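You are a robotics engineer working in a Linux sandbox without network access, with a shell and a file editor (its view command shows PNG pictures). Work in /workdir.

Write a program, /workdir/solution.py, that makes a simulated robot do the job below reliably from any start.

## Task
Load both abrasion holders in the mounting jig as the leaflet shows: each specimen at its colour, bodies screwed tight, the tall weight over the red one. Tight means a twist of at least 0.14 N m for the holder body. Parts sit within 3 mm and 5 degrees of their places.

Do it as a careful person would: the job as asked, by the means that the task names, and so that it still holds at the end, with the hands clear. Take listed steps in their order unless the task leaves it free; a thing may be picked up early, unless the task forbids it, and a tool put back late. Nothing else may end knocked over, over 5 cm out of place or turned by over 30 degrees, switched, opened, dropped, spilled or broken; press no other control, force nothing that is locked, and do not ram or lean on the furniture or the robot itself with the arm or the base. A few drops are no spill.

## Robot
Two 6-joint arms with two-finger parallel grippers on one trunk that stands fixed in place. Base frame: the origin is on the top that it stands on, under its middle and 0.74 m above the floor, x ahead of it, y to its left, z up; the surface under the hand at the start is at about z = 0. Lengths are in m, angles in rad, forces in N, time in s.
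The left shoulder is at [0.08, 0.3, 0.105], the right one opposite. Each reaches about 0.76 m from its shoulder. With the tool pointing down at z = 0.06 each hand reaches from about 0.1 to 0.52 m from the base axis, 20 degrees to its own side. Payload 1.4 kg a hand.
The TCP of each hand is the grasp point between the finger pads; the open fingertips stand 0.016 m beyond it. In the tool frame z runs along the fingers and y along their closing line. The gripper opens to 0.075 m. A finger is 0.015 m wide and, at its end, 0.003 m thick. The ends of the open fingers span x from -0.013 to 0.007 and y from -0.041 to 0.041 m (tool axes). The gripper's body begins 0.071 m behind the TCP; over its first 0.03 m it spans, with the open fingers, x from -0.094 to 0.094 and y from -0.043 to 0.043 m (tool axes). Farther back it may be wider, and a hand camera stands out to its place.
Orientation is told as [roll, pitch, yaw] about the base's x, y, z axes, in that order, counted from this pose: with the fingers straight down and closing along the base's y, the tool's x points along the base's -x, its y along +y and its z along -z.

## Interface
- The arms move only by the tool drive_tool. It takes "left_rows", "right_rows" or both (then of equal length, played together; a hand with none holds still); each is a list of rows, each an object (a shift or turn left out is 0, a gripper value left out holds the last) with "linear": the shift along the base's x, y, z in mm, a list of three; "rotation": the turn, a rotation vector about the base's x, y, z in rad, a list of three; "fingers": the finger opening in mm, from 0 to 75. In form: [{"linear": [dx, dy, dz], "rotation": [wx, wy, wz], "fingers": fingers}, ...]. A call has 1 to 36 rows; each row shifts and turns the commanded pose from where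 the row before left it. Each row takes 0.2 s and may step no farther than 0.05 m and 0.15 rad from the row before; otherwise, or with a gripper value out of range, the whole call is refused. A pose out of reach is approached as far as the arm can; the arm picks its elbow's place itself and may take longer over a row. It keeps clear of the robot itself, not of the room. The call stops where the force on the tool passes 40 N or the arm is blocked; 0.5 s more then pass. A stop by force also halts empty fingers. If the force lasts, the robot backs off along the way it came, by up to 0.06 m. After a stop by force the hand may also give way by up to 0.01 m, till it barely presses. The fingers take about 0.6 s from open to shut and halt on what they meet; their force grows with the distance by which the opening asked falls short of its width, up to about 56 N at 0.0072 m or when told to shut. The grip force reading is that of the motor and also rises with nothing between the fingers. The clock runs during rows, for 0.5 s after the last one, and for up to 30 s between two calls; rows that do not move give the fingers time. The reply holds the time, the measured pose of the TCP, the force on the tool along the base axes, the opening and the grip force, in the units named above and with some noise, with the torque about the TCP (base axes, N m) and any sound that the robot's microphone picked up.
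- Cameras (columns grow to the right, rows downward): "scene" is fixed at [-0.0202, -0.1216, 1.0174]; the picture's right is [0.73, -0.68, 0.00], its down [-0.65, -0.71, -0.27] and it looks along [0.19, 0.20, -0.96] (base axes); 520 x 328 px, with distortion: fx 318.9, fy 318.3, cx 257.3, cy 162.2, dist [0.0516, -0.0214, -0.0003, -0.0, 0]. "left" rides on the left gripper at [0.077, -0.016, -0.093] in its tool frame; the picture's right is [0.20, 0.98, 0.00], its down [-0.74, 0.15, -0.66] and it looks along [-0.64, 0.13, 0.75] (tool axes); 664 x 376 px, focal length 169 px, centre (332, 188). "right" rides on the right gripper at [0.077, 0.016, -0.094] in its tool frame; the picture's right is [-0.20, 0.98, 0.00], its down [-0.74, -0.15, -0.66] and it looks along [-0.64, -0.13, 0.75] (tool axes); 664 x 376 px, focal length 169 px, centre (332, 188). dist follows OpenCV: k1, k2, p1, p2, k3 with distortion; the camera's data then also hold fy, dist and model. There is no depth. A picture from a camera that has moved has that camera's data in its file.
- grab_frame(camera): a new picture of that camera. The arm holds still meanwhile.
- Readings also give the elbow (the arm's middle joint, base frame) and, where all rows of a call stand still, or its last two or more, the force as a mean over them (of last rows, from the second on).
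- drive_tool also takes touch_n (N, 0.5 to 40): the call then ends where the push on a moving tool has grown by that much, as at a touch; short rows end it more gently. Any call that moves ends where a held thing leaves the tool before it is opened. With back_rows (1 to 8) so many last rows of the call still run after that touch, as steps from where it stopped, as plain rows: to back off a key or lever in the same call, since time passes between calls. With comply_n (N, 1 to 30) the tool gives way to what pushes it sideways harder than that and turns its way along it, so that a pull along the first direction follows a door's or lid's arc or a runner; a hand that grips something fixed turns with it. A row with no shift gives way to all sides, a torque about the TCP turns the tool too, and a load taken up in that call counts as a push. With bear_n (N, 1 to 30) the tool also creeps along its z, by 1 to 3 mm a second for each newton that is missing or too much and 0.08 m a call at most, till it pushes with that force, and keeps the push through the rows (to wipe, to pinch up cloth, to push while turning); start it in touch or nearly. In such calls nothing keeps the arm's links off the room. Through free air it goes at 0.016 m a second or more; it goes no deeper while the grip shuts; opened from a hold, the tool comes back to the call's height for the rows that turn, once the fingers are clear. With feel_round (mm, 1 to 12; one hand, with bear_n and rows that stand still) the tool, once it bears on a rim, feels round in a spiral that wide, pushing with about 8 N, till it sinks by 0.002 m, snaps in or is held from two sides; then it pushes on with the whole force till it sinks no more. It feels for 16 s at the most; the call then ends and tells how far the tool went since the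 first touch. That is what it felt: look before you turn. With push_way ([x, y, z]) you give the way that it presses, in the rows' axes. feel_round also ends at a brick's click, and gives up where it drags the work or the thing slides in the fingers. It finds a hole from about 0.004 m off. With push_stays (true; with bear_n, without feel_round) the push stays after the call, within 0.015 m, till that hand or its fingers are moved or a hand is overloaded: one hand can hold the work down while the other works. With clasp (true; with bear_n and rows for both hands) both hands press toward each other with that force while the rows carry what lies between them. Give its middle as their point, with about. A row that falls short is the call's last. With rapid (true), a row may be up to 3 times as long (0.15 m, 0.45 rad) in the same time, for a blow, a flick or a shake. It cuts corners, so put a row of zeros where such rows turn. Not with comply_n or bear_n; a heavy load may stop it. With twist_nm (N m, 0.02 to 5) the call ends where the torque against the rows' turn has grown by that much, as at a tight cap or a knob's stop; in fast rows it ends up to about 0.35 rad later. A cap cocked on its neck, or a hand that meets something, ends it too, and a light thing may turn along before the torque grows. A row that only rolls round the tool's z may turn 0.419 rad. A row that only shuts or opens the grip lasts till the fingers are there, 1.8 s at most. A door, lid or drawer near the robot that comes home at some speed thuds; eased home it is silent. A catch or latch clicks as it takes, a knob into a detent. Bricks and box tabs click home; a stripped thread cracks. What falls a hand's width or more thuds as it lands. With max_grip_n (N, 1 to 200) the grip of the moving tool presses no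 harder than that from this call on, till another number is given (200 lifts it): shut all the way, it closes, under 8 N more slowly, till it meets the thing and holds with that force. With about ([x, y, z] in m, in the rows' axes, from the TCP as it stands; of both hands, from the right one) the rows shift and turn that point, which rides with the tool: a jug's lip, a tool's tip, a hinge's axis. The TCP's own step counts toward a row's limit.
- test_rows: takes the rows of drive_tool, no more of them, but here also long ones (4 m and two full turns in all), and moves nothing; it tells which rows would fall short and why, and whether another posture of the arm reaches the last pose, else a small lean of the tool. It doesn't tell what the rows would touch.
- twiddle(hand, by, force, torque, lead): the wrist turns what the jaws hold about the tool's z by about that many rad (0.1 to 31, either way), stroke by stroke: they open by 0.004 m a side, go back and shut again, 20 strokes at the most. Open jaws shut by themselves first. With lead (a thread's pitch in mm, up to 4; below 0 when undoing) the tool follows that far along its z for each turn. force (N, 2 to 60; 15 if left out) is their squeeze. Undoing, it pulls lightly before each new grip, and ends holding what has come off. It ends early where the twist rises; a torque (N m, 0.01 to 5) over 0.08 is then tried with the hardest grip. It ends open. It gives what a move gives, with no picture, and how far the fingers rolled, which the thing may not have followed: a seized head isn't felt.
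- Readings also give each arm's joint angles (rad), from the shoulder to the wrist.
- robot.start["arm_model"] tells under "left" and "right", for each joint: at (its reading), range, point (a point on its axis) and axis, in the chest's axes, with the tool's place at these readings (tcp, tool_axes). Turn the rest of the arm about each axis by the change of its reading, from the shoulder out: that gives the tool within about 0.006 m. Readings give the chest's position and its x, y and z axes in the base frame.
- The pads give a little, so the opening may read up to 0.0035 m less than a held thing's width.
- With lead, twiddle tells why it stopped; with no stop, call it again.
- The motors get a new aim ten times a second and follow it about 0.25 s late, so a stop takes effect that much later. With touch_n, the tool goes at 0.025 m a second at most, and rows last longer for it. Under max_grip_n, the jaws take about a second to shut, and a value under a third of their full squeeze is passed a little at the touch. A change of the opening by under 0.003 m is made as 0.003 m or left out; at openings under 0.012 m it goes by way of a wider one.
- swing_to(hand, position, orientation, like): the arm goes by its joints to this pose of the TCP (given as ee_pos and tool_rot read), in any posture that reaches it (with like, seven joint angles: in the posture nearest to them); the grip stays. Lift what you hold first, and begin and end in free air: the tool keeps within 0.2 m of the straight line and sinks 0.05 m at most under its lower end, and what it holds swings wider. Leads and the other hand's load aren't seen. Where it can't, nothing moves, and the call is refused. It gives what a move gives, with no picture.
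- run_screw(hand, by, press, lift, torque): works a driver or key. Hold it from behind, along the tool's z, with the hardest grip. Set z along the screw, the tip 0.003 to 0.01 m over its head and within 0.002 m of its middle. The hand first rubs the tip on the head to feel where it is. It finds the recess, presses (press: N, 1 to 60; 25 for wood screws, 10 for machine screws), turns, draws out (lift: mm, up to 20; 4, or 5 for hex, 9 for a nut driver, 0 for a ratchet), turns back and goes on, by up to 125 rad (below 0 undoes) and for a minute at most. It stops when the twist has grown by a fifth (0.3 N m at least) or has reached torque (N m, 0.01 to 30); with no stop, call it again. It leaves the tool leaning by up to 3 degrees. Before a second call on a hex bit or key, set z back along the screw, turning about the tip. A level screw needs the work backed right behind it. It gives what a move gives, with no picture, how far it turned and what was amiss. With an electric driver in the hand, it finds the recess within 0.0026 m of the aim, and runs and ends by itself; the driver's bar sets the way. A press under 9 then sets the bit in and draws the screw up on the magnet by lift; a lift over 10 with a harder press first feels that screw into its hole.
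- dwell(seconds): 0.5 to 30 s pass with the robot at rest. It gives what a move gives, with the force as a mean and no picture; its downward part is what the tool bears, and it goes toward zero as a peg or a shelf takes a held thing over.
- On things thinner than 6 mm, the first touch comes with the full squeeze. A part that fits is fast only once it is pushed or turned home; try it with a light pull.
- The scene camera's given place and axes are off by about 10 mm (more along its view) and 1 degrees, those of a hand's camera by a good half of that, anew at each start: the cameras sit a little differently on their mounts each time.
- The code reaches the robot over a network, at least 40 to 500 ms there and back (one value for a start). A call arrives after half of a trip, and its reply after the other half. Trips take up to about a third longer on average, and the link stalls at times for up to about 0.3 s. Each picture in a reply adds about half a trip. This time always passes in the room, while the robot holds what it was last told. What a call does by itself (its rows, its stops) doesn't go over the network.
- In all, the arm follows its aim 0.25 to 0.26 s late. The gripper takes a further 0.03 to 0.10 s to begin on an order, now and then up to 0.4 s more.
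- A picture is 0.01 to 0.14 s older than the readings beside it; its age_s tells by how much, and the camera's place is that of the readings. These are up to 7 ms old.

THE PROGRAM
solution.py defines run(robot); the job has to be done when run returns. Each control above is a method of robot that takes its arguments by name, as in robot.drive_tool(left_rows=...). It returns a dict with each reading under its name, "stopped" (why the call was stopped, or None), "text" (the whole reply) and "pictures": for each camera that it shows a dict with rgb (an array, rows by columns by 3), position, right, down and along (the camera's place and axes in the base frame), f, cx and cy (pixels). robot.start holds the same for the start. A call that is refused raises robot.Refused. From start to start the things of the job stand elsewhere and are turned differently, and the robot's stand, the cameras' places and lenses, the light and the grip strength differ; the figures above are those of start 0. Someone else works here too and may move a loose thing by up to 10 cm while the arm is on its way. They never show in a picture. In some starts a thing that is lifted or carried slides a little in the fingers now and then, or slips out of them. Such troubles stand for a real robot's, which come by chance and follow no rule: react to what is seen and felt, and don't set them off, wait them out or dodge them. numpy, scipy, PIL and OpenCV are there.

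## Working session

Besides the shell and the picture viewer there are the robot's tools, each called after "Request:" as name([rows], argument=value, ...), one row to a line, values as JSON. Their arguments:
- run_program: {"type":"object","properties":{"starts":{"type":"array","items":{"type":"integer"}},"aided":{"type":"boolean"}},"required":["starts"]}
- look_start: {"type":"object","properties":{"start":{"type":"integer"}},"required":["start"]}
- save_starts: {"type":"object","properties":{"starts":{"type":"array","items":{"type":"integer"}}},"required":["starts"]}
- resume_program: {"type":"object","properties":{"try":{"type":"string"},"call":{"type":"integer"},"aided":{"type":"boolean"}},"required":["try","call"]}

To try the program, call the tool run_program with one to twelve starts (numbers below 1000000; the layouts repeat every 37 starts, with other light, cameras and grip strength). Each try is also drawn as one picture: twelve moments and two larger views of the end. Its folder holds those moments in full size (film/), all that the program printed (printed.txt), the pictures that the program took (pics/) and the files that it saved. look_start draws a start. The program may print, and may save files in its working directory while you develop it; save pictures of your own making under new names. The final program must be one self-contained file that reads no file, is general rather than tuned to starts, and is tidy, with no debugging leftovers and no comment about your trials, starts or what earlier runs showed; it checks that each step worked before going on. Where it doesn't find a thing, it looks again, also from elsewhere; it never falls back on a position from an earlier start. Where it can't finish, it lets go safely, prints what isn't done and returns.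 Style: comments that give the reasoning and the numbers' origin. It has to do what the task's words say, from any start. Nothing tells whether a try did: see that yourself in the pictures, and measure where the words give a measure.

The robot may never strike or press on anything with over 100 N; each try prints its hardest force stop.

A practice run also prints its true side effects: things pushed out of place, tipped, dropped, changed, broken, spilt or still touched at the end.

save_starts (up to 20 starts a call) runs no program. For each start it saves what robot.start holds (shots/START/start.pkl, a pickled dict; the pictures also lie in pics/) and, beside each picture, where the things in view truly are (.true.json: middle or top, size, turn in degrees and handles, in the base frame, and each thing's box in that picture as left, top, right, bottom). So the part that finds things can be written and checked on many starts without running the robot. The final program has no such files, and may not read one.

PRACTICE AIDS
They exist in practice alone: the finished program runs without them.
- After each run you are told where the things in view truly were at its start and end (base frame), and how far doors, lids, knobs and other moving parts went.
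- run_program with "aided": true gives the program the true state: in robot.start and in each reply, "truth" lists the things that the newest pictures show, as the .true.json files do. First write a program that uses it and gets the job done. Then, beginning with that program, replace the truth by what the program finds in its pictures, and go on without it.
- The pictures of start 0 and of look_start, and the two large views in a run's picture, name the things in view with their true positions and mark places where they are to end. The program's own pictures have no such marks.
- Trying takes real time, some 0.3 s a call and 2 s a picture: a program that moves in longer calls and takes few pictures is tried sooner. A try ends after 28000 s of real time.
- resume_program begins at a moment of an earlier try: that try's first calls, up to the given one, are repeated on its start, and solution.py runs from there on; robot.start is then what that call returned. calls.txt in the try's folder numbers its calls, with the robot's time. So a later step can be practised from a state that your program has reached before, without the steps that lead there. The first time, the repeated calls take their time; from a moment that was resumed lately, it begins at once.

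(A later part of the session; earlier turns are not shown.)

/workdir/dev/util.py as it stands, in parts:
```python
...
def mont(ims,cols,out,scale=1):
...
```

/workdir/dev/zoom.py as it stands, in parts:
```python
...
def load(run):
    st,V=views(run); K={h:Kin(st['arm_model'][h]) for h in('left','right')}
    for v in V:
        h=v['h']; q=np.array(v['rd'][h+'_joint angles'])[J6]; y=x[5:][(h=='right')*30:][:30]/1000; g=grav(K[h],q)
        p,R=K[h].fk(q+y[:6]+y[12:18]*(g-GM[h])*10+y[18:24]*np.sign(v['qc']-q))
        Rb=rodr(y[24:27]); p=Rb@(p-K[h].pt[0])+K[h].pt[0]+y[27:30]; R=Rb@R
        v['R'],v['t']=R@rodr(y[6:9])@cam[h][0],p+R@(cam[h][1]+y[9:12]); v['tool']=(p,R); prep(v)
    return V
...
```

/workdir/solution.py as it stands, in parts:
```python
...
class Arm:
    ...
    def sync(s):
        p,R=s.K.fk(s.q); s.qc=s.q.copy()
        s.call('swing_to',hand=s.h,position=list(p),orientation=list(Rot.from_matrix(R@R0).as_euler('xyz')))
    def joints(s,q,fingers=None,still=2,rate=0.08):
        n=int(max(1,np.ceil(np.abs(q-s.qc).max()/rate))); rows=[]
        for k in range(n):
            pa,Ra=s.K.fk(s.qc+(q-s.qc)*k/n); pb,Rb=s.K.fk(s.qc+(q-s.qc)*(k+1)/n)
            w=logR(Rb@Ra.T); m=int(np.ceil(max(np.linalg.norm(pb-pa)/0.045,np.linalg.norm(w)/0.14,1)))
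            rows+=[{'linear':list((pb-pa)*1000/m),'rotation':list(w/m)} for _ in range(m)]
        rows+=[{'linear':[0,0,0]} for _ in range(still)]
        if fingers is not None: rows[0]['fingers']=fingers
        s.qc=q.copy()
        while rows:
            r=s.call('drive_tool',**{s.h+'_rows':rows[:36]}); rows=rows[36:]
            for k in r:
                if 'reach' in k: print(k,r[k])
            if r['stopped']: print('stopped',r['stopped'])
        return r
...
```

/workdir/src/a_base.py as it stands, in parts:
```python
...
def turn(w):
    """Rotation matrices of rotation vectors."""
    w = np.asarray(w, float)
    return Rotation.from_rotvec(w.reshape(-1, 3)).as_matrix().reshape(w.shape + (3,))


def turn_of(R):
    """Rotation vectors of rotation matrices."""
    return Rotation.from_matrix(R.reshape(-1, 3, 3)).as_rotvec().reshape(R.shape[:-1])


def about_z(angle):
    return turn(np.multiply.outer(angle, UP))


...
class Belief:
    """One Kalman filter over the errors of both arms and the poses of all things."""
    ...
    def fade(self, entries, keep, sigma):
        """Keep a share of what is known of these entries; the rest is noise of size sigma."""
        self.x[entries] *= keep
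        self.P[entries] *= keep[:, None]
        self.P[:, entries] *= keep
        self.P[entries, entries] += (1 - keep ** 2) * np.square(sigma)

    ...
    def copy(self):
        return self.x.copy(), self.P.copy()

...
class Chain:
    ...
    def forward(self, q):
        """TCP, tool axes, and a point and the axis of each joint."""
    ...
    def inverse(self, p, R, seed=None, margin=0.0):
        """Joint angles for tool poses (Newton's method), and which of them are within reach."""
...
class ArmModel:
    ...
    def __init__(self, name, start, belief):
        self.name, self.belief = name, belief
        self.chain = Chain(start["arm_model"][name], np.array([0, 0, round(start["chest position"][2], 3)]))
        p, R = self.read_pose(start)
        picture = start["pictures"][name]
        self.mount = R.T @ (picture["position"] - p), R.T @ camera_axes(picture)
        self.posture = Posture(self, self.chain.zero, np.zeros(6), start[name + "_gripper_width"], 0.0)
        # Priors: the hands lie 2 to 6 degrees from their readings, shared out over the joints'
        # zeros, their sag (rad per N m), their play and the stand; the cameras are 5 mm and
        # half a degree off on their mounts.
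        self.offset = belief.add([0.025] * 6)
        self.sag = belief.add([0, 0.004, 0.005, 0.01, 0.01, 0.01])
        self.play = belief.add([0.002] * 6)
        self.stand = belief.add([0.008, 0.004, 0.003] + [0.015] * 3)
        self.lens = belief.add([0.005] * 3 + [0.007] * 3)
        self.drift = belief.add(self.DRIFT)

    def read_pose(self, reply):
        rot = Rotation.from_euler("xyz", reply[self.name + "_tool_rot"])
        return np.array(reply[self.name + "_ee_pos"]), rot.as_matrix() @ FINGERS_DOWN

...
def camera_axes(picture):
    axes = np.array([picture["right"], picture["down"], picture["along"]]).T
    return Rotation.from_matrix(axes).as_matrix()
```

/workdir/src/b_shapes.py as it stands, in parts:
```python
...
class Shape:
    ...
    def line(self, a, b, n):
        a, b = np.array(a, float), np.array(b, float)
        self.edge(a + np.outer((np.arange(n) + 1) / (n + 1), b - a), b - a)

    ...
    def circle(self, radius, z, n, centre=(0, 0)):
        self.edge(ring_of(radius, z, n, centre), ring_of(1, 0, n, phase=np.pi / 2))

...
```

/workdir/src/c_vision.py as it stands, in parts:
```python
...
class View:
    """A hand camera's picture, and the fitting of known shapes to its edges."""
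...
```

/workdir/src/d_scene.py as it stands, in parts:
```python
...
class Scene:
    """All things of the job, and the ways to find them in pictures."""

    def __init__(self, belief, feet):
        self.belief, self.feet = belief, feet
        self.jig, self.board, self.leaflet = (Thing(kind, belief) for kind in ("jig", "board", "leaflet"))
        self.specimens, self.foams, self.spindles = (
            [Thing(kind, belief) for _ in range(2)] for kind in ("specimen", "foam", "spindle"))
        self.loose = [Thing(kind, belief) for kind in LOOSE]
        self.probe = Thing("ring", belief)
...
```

View /workdir/tmp/a.png

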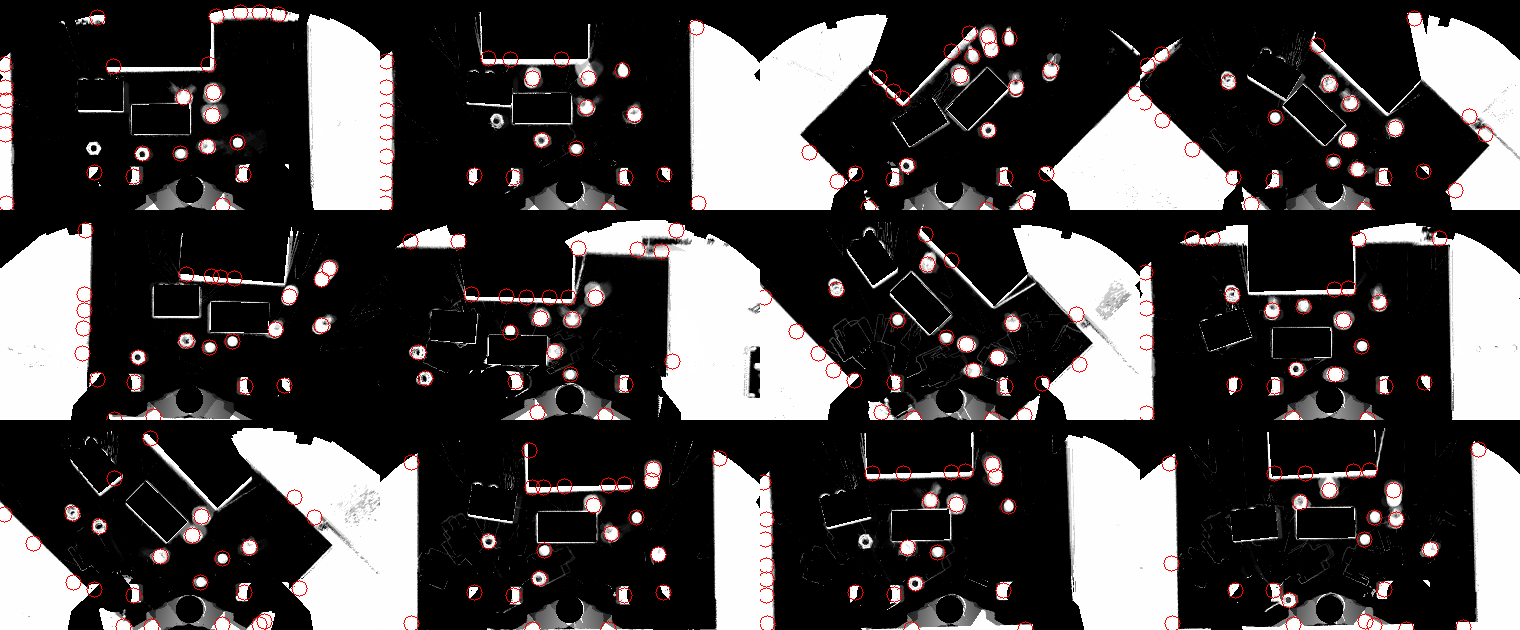

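```bash
cd /workdir; cat > tmp/t4.py <<'E'
import pickle,numpy as np
np.set_printoptions(precision=2,suppress=True,linewidth=200)
rows=pickle.load(open('tmp/rows.pkl','rb'))
K=list(rows[0][4])
print(K)
for tk in K+['none']:
    R=[r for r in rows if r[1]==tk]; Q=np.array([[r[4][k][0] for k in K] for r in R])
    print(tk,len(R),'mean',Q.mean(0),'min',Q.min(0),'max',Q.max(0))
    if tk!='none':
        print('    own',np.sort(Q[:,K.index(tk)])[:6],'margin',np.sort(Q[:,K.index(tk)]-np.delete(Q,K.index(tk),1).max(1))[:6])
        for c in('yellow','black'): x=np.sort([r[4][tk][1][c] for r in R]); print('   ',c,x[:3],x[-3:],end='')
        print()
E
python tmp/t4.py
```

```text
['ring', 'insert', 'body', 'low weight', 'tall weight']
ring 17 mean [0.38 0.21 0.18 0.28 0.22] min [0.21 0.15 0.09 0.19 0.14] max [0.53 0.26 0.27 0.39 0.32]
    own [0.21 0.26 0.3  0.33 0.34 0.34] margin [-0.03 -0.    0.    0.03  0.07  0.07]
    yellow [0. 0. 0.] [0. 0. 0.]    black [0.07 0.13 0.16] [0.53 0.55 0.57]
insert 23 mean [0.18 0.48 0.13 0.18 0.16] min [0.08 0.38 0.07 0.15 0.06] max [0.27 0.56 0.21 0.25 0.23]
    own [0.38 0.39 0.4  0.41 0.45 0.46] margin [0.19 0.2  0.22 0.23 0.25 0.25]
    yellow [0.35 0.52 0.56] [0.93 0.99 1.  ]    black [0.03 0.04 0.05] [0.48 0.78 0.88]
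body 22 mean [0.19 0.19 0.51 0.39 0.33] min [0.09 0.15 0.38 0.33 0.2 ] max [0.25 0.25 0.58 0.48 0.44]
    own [0.38 0.41 0.45 0.46 0.46 0.48] margin [0.06 0.07 0.08 0.09 0.1  0.1 ]
    yellow [0. 0. 0.] [0. 0. 0.]    black [0. 0. 0.] [0.05 0.06 0.09]
low weight 12 mean [0.26 0.17 0.32 0.63 0.43] min [0.19 0.11 0.28 0.54 0.29] max [0.3  0.22 0.36 0.72 0.51]
    own [0.54 0.58 0.58 0.59 0.6  0.62] margin [0.16 0.17 0.17 0.17 0.18 0.19]
    yellow [0. 0. 0.] [0. 0. 0.]    black [0.34 0.51 0.67] [1. 1. 1.]
tall weight 9 mean [0.22 0.18 0.25 0.47 0.61] min [0.18 0.15 0.2  0.41 0.51] max [0.29 0.23 0.31 0.51 0.7 ]
    own [0.51 0.57 0.59 0.6  0.6  0.61] margin [0.05 0.08 0.1  0.13 0.15 0.17]
    yellow [0. 0. 0.] [0. 0. 0.]    black [0.67 0.82 0.92] [1. 1. 1.]
none 164 mean [0.13 0.13 0.12 0.17 0.16] min [0.   0.   0.04 0.   0.  ] max [0.36 0.49 0.55 0.55 0.7 ]
```

```bash
cd /workdir
cat > dev/build.py <<'E'
import sys,glob,re
main=sys.argv[1] if len(sys.argv)>1 else None
src=''
for f in sorted(glob.glob('/workdir/src/[a-z]_*.py')):
    t=open(f).read()
    t=re.sub(r'^from [a-z]_\w+ import \*.*\n','',t,flags=re.M)
    if main=='final': t=''.join(l for l in t.splitlines(True) if not l.rstrip().endswith('# dev'))
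    src+=t
if main!='final':
    if main: src+='\n\n'+open(main).read()
    src+='\n\n'+open('/workdir/dev/harness.py').read()
open('/workdir/solution.py','w').write(src); compile(src,'solution.py','exec'); print(len(src.splitlines()),'lines')
E
cat > dev/harness.py <<'E'
_run = run
def run(robot):
    import pickle, time, traceback
    log = []
    def slim(r):
        r = dict(r)
        if r.get('pictures'):
            r['pictures'] = {c: {**P, 'rgb': cv2.imencode('.png', P['rgb'])[1]} for c, P in r['pictures'].items()}
        return r
    class Logged:
        start, Refused = robot.start, robot.Refused
        def __getattr__(self, name):
            def call(**k):
                try:
                    r = getattr(robot, name)(**k)
                except robot.Refused as e:
                    log.append((name, k, str(e))); raise
                log.append((name, k, slim(r))); return r
            return call
    global LOG
    LOG = log
    t0 = time.time()
    try:
        _run(Logged())
    except BaseException:
        print(traceback.format_exc())
    print('calls', len(log), 'pictures', sum(n == 'grab_frame' for n, _, _ in log), 'real %.0fs cpu %.0fs' % (time.time() - t0, time.process_time()))
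    pickle.dump((slim(robot.start), log), open('log.pkl', 'wb'))
E
cat > src/e_arm.py <<'E'
from d_scene import *  # dev


# ---------------------------------------------------------------------------- moving an arm

class Trouble(Exception):
    """A step didn't go as planned."""


class Arm(ArmModel):
    """Drives one arm in joint space, making up for the friction of its soft joints.

    A joint comes to rest short of its aim by a band (friction, against the way it last moved)
    plus a droop (gravity). Both are learnt from the readings and added to the next aim.
    """

    BAND = np.array([4, 9, 7, 7, 5, 6]) * 1e-3

    def __init__(self, robot, name, belief):
        super().__init__(name, robot.start, belief)
        self.robot, self.reply = robot, robot.start
        self.aim = self.posture.q.copy()
        self.droop, self.band = np.zeros(6), self.BAND.copy()

    def note(self, q):
        """Take in new joint readings: the gears' play is taken up within about 3 mrad."""
        moved = q - self.posture.q
        self.belief.fade(self.drift, np.exp(-np.abs(moved) / 0.2 - np.abs(moved).max()), self.DRIFT)
        self.posture = self.posture._replace(q=q, side=(self.posture.side + moved / 0.003).clip(-1, 1))

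    def call(self, control, **arguments):
        self.reply = getattr(self.robot, control)(**arguments)
        # The tool's pose is read more steadily than the joints, so these are reckoned from it.
        self.note(self.chain.inverse(*self.read_pose(self.reply), self.posture.q)[0])
        self.posture = self.posture._replace(opening=self.reply[self.name + "_gripper_width"])
        return self.reply

    def look(self):
        picture = self.robot.grab_frame(camera=self.name)["pictures"][self.name]
        R = camera_axes(picture) @ self.mount[1].T
        self.note(self.chain.inverse(picture["position"] - R @ self.mount[0], R, self.posture.q)[0])
        return View(picture, self.posture)

    def rows(self, aims):
        p, R, _, _ = self.chain.forward(np.vstack([self.aim, aims]))
        return [{"linear": (shift / MM).tolist(), "rotation": w.tolist()}
                for shift, w in zip(np.diff(p, axis=0), turn_of(R[1:] @ np.swapaxes(R[:-1], 1, 2)))]

    def drive(self, aims, rest=2, **options):
        """Send the joints' aims, one a row, and let the arm settle for so many rows."""
        rows = self.rows(aims) + [{"linear": [0, 0, 0]}] * rest
        self.aim = np.array(aims[-1])
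        for first in range(0, len(rows), 36):
            reply = self.call("drive_tool", **{self.name + "_rows": rows[first:first + 36]}, **options)
        return reply
E
cat > tmp/m_fric.py <<'E'
def run(robot):
    B=Belief(); rng=np.random.default_rng(1); out=[]
    a=Arm(robot,'right',B)
    def pose(az,r,z,t): return a.chain.inverse(a.chain.foot+[r*np.cos(az),r*np.sin(az),z],about_z(az)@turn([0,-t,0])@FINGERS_DOWN)[0]
    def goto(q,rate=0.06,rest=2):
        n=int(np.ceil(np.abs(q-a.aim).max()/rate+1e-9)); a.drive(np.linspace(a.aim,q,n+1)[1:],rest); out.append((a.aim.copy(),a.posture.q.copy(),a.reply['clock']))
    goto(pose(0,0.33,0.17,0.3))
    p,R,_,_=a.chain.forward(a.posture.q); a.aim=a.posture.q.copy()
    a.call('swing_to',hand='right',position=p.tolist(),orientation=Rotation.from_matrix(R@FINGERS_DOWN).as_euler('xyz').tolist())
    for P in((0.,0.25,0.1,0),(0.3,0.42,0.12,0.3)):
        q0=pose(*P); goto(q0)
        for d in list(range(0,40,3))+list(range(40,-40,-4))+list(range(-40,20,5)): goto(q0+d*1e-3,rest=1)
        for k in range(3): goto(a.aim,rest=3)
        for k in range(16): goto(q0+rng.normal(0,0.03,6),rest=[0,2,4,8][k%4]); goto(a.aim,rest=5)
    import pickle; pickle.dump(out,open('fric.pkl','wb'))
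E
python dev/build.py tmp/m_fric.py
```

```text
942 lines
```

Request:
run_program(starts=[4,7], aided=true)

```text
start 4: the program ran to its end; ended at 215 s after 166 calls; force stops 0; side effects: none; picture: runs/009_start4/film.png
truly, at the start (base frame, m): holder ring middle [0.375, 0.33, 0.008], turned -131.0 degrees; blue specimen disc middle [0.39, 0.201, 0.021], turned -99.0 degrees; foam disc middle [0.45, 0.192, 0.022], turned -99.0 degrees; holder insert middle [0.113, -0.18, 0.01], turned -57.0 degrees; holder spindle middle [0.372, 0.081, 0.058], turned -99.0 degrees; low loading weight middle [0.357, -0.418, 0.01], turned 135.0 degrees; holder ring middle [0.229, 0.017, 0.008], turned 3.0 degrees; red specimen disc middle [0.381, 0.142, 0.021], turned -99.0 degrees; foam disc middle [0.44, 0.133, 0.022], turned -99.0 degrees; holder insert middle [0.251, -0.103, 0.01], turned 64.0 degrees; holder spindle middle [0.431, 0.072, 0.058], turned -99.0 degrees; tall loading weight middle [0.2, -0.376, 0.016], turned 86.0 degrees; holder body middle [0.368, -0.25, 0.024], turned -99.0 degrees; holder body middle [0.449, -0.018, 0.024], turned -38.0 degrees; specimen board middle [0.411, 0.137, 0.017], turned -99.0 degrees; leaflet middle [0.615, -0.123, 0.133], turned -89.0 degrees
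truly, at the end (base frame, m): holder ring middle [0.375, 0.33, 0.008], turned -131.0 degrees; blue specimen disc middle [0.39, 0.201, 0.021], turned -99.0 degrees; foam disc middle [0.45, 0.192, 0.022], turned -99.0 degrees; holder insert middle [0.113, -0.18, 0.01], turned -57.0 degrees; holder spindle middle [0.372, 0.081, 0.058], turned -99.0 degrees; low loading weight middle [0.357, -0.418, 0.01], turned 135.0 degrees; holder ring middle [0.229, 0.017, 0.008], turned 3.0 degrees; red specimen disc middle [0.381, 0.142, 0.021], turned -99.0 degrees; foam disc middle [0.44, 0.133, 0.022], turned -99.0 degrees; holder insert middle [0.251, -0.103, 0.01], turned 64.0 degrees; holder spindle middle [0.431, 0.072, 0.058], turned -99.0 degrees; tall loading weight middle [0.2, -0.376, 0.016], turned 86.0 degrees; holder body middle [0.368, -0.25, 0.024], turned -99.0 degrees; holder body middle [0.449, -0.018, 0.024], turned -38.0 degrees; leaflet middle [0.615, -0.123, 0.133], turned -89.0 degrees; specimen board middle [0.411, 0.137, 0.017], turned -99.0 degrees
calls 166 pictures 0 real 129s cpu 1s

start 7: the program ran to its end; ended at 231 s after 166 calls; force stops 0; side effects: none; picture: runs/009_start7/film.png
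truly, at the start (base frame, m): holder ring middle [0.301, 0.226, 0.008], turned 140.0 degrees; blue specimen disc middle [0.418, 0.182, 0.021], turned -94.0 degrees; foam disc middle [0.478, 0.178, 0.022], turned -94.0 degrees; holder insert middle [0.344, -0.251, 0.01], turned -23.0 degrees; holder spindle middle [0.41, 0.061, 0.058], turned -94.0 degrees; low loading weight middle [0.461, -0.25, 0.01], turned 75.0 degrees; holder ring middle [0.204, -0.211, 0.008], turned 15.0 degrees; red specimen disc middle [0.414, 0.122, 0.021], turned -94.0 degrees; foam disc middle [0.474, 0.118, 0.022], turned -94.0 degrees; holder insert middle [0.212, -0.131, 0.01], turned 65.0 degrees; holder spindle middle [0.469, 0.057, 0.058], turned -94.0 degrees; tall loading weight middle [0.462, -0.45, 0.016], turned 175.0 degrees; holder body middle [0.199, 0.025, 0.024], turned 59.0 degrees; holder body middle [0.408, -0.343, 0.024], turned 18.0 degrees; specimen board middle [0.444, 0.12, 0.017], turned -94.0 degrees; leaflet middle [0.629, -0.09, 0.133], turned -90.0 degrees
truly, at the end (base frame, m): holder ring middle [0.301, 0.226, 0.008], turned 140.0 degrees; blue specimen disc middle [0.418, 0.182, 0.021], turned -94.0 degrees; foam disc middle [0.478, 0.178, 0.022], turned -94.0 degrees; holder insert middle [0.344, -0.251, 0.01], turned -23.0 degrees; holder spindle middle [0.41, 0.061, 0.058], turned -94.0 degrees; low loading weight middle [0.461, -0.25, 0.01], turned 75.0 degrees; holder ring middle [0.204, -0.211, 0.008], turned 15.0 degrees; red specimen disc middle [0.414, 0.122, 0.021], turned -94.0 degrees; foam disc middle [0.474, 0.118, 0.022], turned -94.0 degrees; holder insert middle [0.212, -0.131, 0.01], turned 65.0 degrees; holder spindle middle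 [0.469, 0.057, 0.058], turned -94.0 degrees; tall loading weight middle [0.462, -0.45, 0.016], turned 175.0 degrees; holder body middle [0.199, 0.025, 0.024], turned 59.0 degrees; holder body middle [0.408, -0.343, 0.024], turned 18.0 degrees; leaflet middle [0.629, -0.09, 0.133], turned -90.0 degrees; specimen board middle [0.444, 0.12, 0.017], turned -94.0 degrees
calls 166 pictures 0 real 139s cpu 1s
```

```bash
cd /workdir
cat > tmp/t.py <<'E'
import pickle,numpy as np,cv2,sys
sys.path.insert(0,'dev'); from util import mont
np.set_printoptions(precision=1,suppress=True,linewidth=200)
ims=[]
for s in(4,7):
    O=pickle.load(open(f'runs/009_start{s}/fric.pkl','rb')); A=np.array([o[0] for o in O])*1000; Q=np.array([o[1] for o in O])*1000
    for b in(1,83):
        q0=A[b]
        for j in range(6):
            im=np.full((250,250,3),255,'u1'); cv2.line(im,(0,249),(249,0),(200,200,200)); cv2.line(im,(125,0),(125,249),(220,220,220))
            P=np.c_[125+2.8*(A[b+1:b+50,j]-q0[j]),125-2.8*(Q[b+1:b+50,j]-q0[j])].astype(int)
            cv2.polylines(im,[P],False,(255,0,0)); [cv2.circle(im,tuple(p),2,(0,0,255),-1) for p in P]; ims.append(im)
        if s==4 or b==83:
            for k in range(b+50,b+82,2): print([0,2,4,8][(k-b-50)//2%4],'step',A[k]-A[k-1],'lag',A[k]-Q[k],'creep',Q[k+1]-Q[k]) if k<b+66 else 0
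            print()
mont(ims,6,'tmp/a.png')
E
python tmp/t.py
```

```text
0 step [ -4.6   9.6  -5.1 -54.1  12.2  -1.6] lag [  3.4  14.7   8.9 -18.2  12.1   8.4] creep [-0.5  2.2 -1.  -5.1  1.  -0.5]
2 step [-26.5  -7.2   1.   47.9 -26.3   3. ] lag [-11.6   6.9   8.7   7.4 -11.    5. ] creep [-2.2  0.1  0.1  2.8 -2.  -0.2]
4 step [ -6.  -22.3 -25.4   9.1   0.3 -25.2] lag [ -6.2 -15.1 -15.1   5.9  -7.8  -8.9] creep [-0.3  0.7 -1.5  0.9  0.  -0.3]
8 step [ -1.4  -2.8  14.7 -26.2  37.6  39. ] lag [ -3.7 -16.6  -0.3 -11.1  15.   16.9] creep [-0.6  0.4 -0.5  0.1 -0.   1.4]
0 step [-57.9 -49.   -5.5  -4.4 -32.4 -23.7] lag [ -5.8  -5.8  -4.1 -13.9  -8.3  -7. ] creep [ 0.  -0.5  0.4 -0.9  0.   0. ]
2 step [144.9  23.3  -6.1  73.9  13.   13.4] lag [  3.3  19.  -12.4   6.8   5.4   6.7] creep [ 0.4  0.  -0.4  0.4 -0.   0.4]
4 step [-79.  -16.1  16.4 -58.  -56.2 -40.4] lag [ -9.9   2.8   4.  -16.2 -11.6 -12.9] creep [-0.4  0.4 -0.4  0.  -0.  -0.4]
8 step [13.3 21.1 -8.  -0.4 37.9  5.3] lag [ 1.2 15.8 -2.  -9.4 11.3 -6.8] creep [ 1.2  0.   0.4 -0.4  2.   1.2]

0 step [-19.2 -14.  -57.8  -5.  -34.5  10.9] lag [ -4.9   2.6  -0.1  -1.2 -11.1  15.7] creep [-0.4 -0.8  0.7 -1.  -4.8  6.3]
2 step [  0.4  19.1  79.3   1.5  -6.7 -71.3] lag [-3.4 19.4  3.9  1.3 -7.3 -7.3] creep [-0.5 -0.3  1.2 -0.9 -0.1 -0.5]
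4 step [ 56.4 -23.4 -57.2  -7.2  20.5  71. ] lag [  5.4  -1.9 -26.5  -5.1  10.4  15.8] creep [ 0.2  0.2 -1.1  0.9  0.1  0.2]
8 step [-51.6   3.8  -0.8   9.8 -25.3  -5.6] lag [ -3.5   0.7 -24.9   3.5 -10.3   8.9] creep [-0.1 -1.7  1.9 -2.2  0.  -0.1]
0 step [ 44.7 -46.2 -52.5   4.4 107.5 -50. ] lag [  5.7 -11.4 -25.   10.1  23.3 -15.2] creep [ 0.9 -0.5 -2.6  1.5 15.7 -5.7]
2 step [-83.2  63.4  48.8 -33.7 -86.9  46. ] lag [ -4.7  16.9   9.6 -17.2 -10.1  11.1] creep [-0.8 -0.1  1.  -0.9 -2.3 -0.8]
4 step [ 25.4  -9.3  19.9 -10.2   0.8 -44.5] lag [  6.1   8.4   4.   -8.7  -8.7 -14.1] creep [ 0.2 -0.4  0.9 -0.6 -0.6 -1.7]
8 step [ 12.4 -42.1 -27.5  69.    8.   26.9] lag [ 12.  -21.1 -20.9  10.2   0.4  11.6] creep [ 0.4 -1.4  1.  -1.7  0.1  0.4]

0 step [-19.2 -14.  -57.8  -5.  -34.5  10.9] lag [ -8.2   6.5 -23.8   4.5 -18.6  13.5] creep [-1.8  0.9 -4.2  1.3 -4.2 -0.7]
2 step [  0.4  19.1  79.3   1.5  -6.7 -71.3] lag [ -6.6  19.8   9.7   3.3 -12.9 -14.4] creep [-0.2 -0.6  1.7 -1.1 -0.  -0.2]
4 step [ 56.4 -23.4 -57.2  -7.2  20.5  71. ] lag [  3.2  -0.4 -19.5   0.5   7.   11.8] creep [ 0.1  0.7 -1.8  1.1  0.   0.1]
8 step [-51.6   3.8  -0.8   9.8 -25.3  -5.6] lag [ -1.5   2.8  -7.7   2.2 -12.4   6.1] creep [-0.1  0.4 -0.6  0.2 -0.  -0.1]
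0 step [ 44.7 -46.2 -52.5   4.4 107.5 -50. ] lag [  3.6 -23.6  -9.9   5.3  19.3 -12.4] creep [ 1.2 -0.6 -0.6  0.9 12.7 -0.8]
2 step [-83.2  63.4  48.8 -33.7 -86.9  46. ] lag [  0.    9.3  22.7 -21.7 -12.6   9.8] creep [-0.3  0.7 -0.   0.3 -2.4 -1.2]
4 step [ 25.4  -9.3  19.9 -10.2   0.8 -44.5] lag [ 3.9  2.2  5.2 -6.7 -8.2 -9.5] creep [ 0.3 -0.3  0.9 -0.6  0.1  0.3]
8 step [ 12.4 -42.1 -27.5  69.    8.   26.9] lag [  6.3 -22.4 -13.    3.6  -0.8  11. ] creep [ 0.8 -1.4  1.  -1.7  0.6 -1.2]
```

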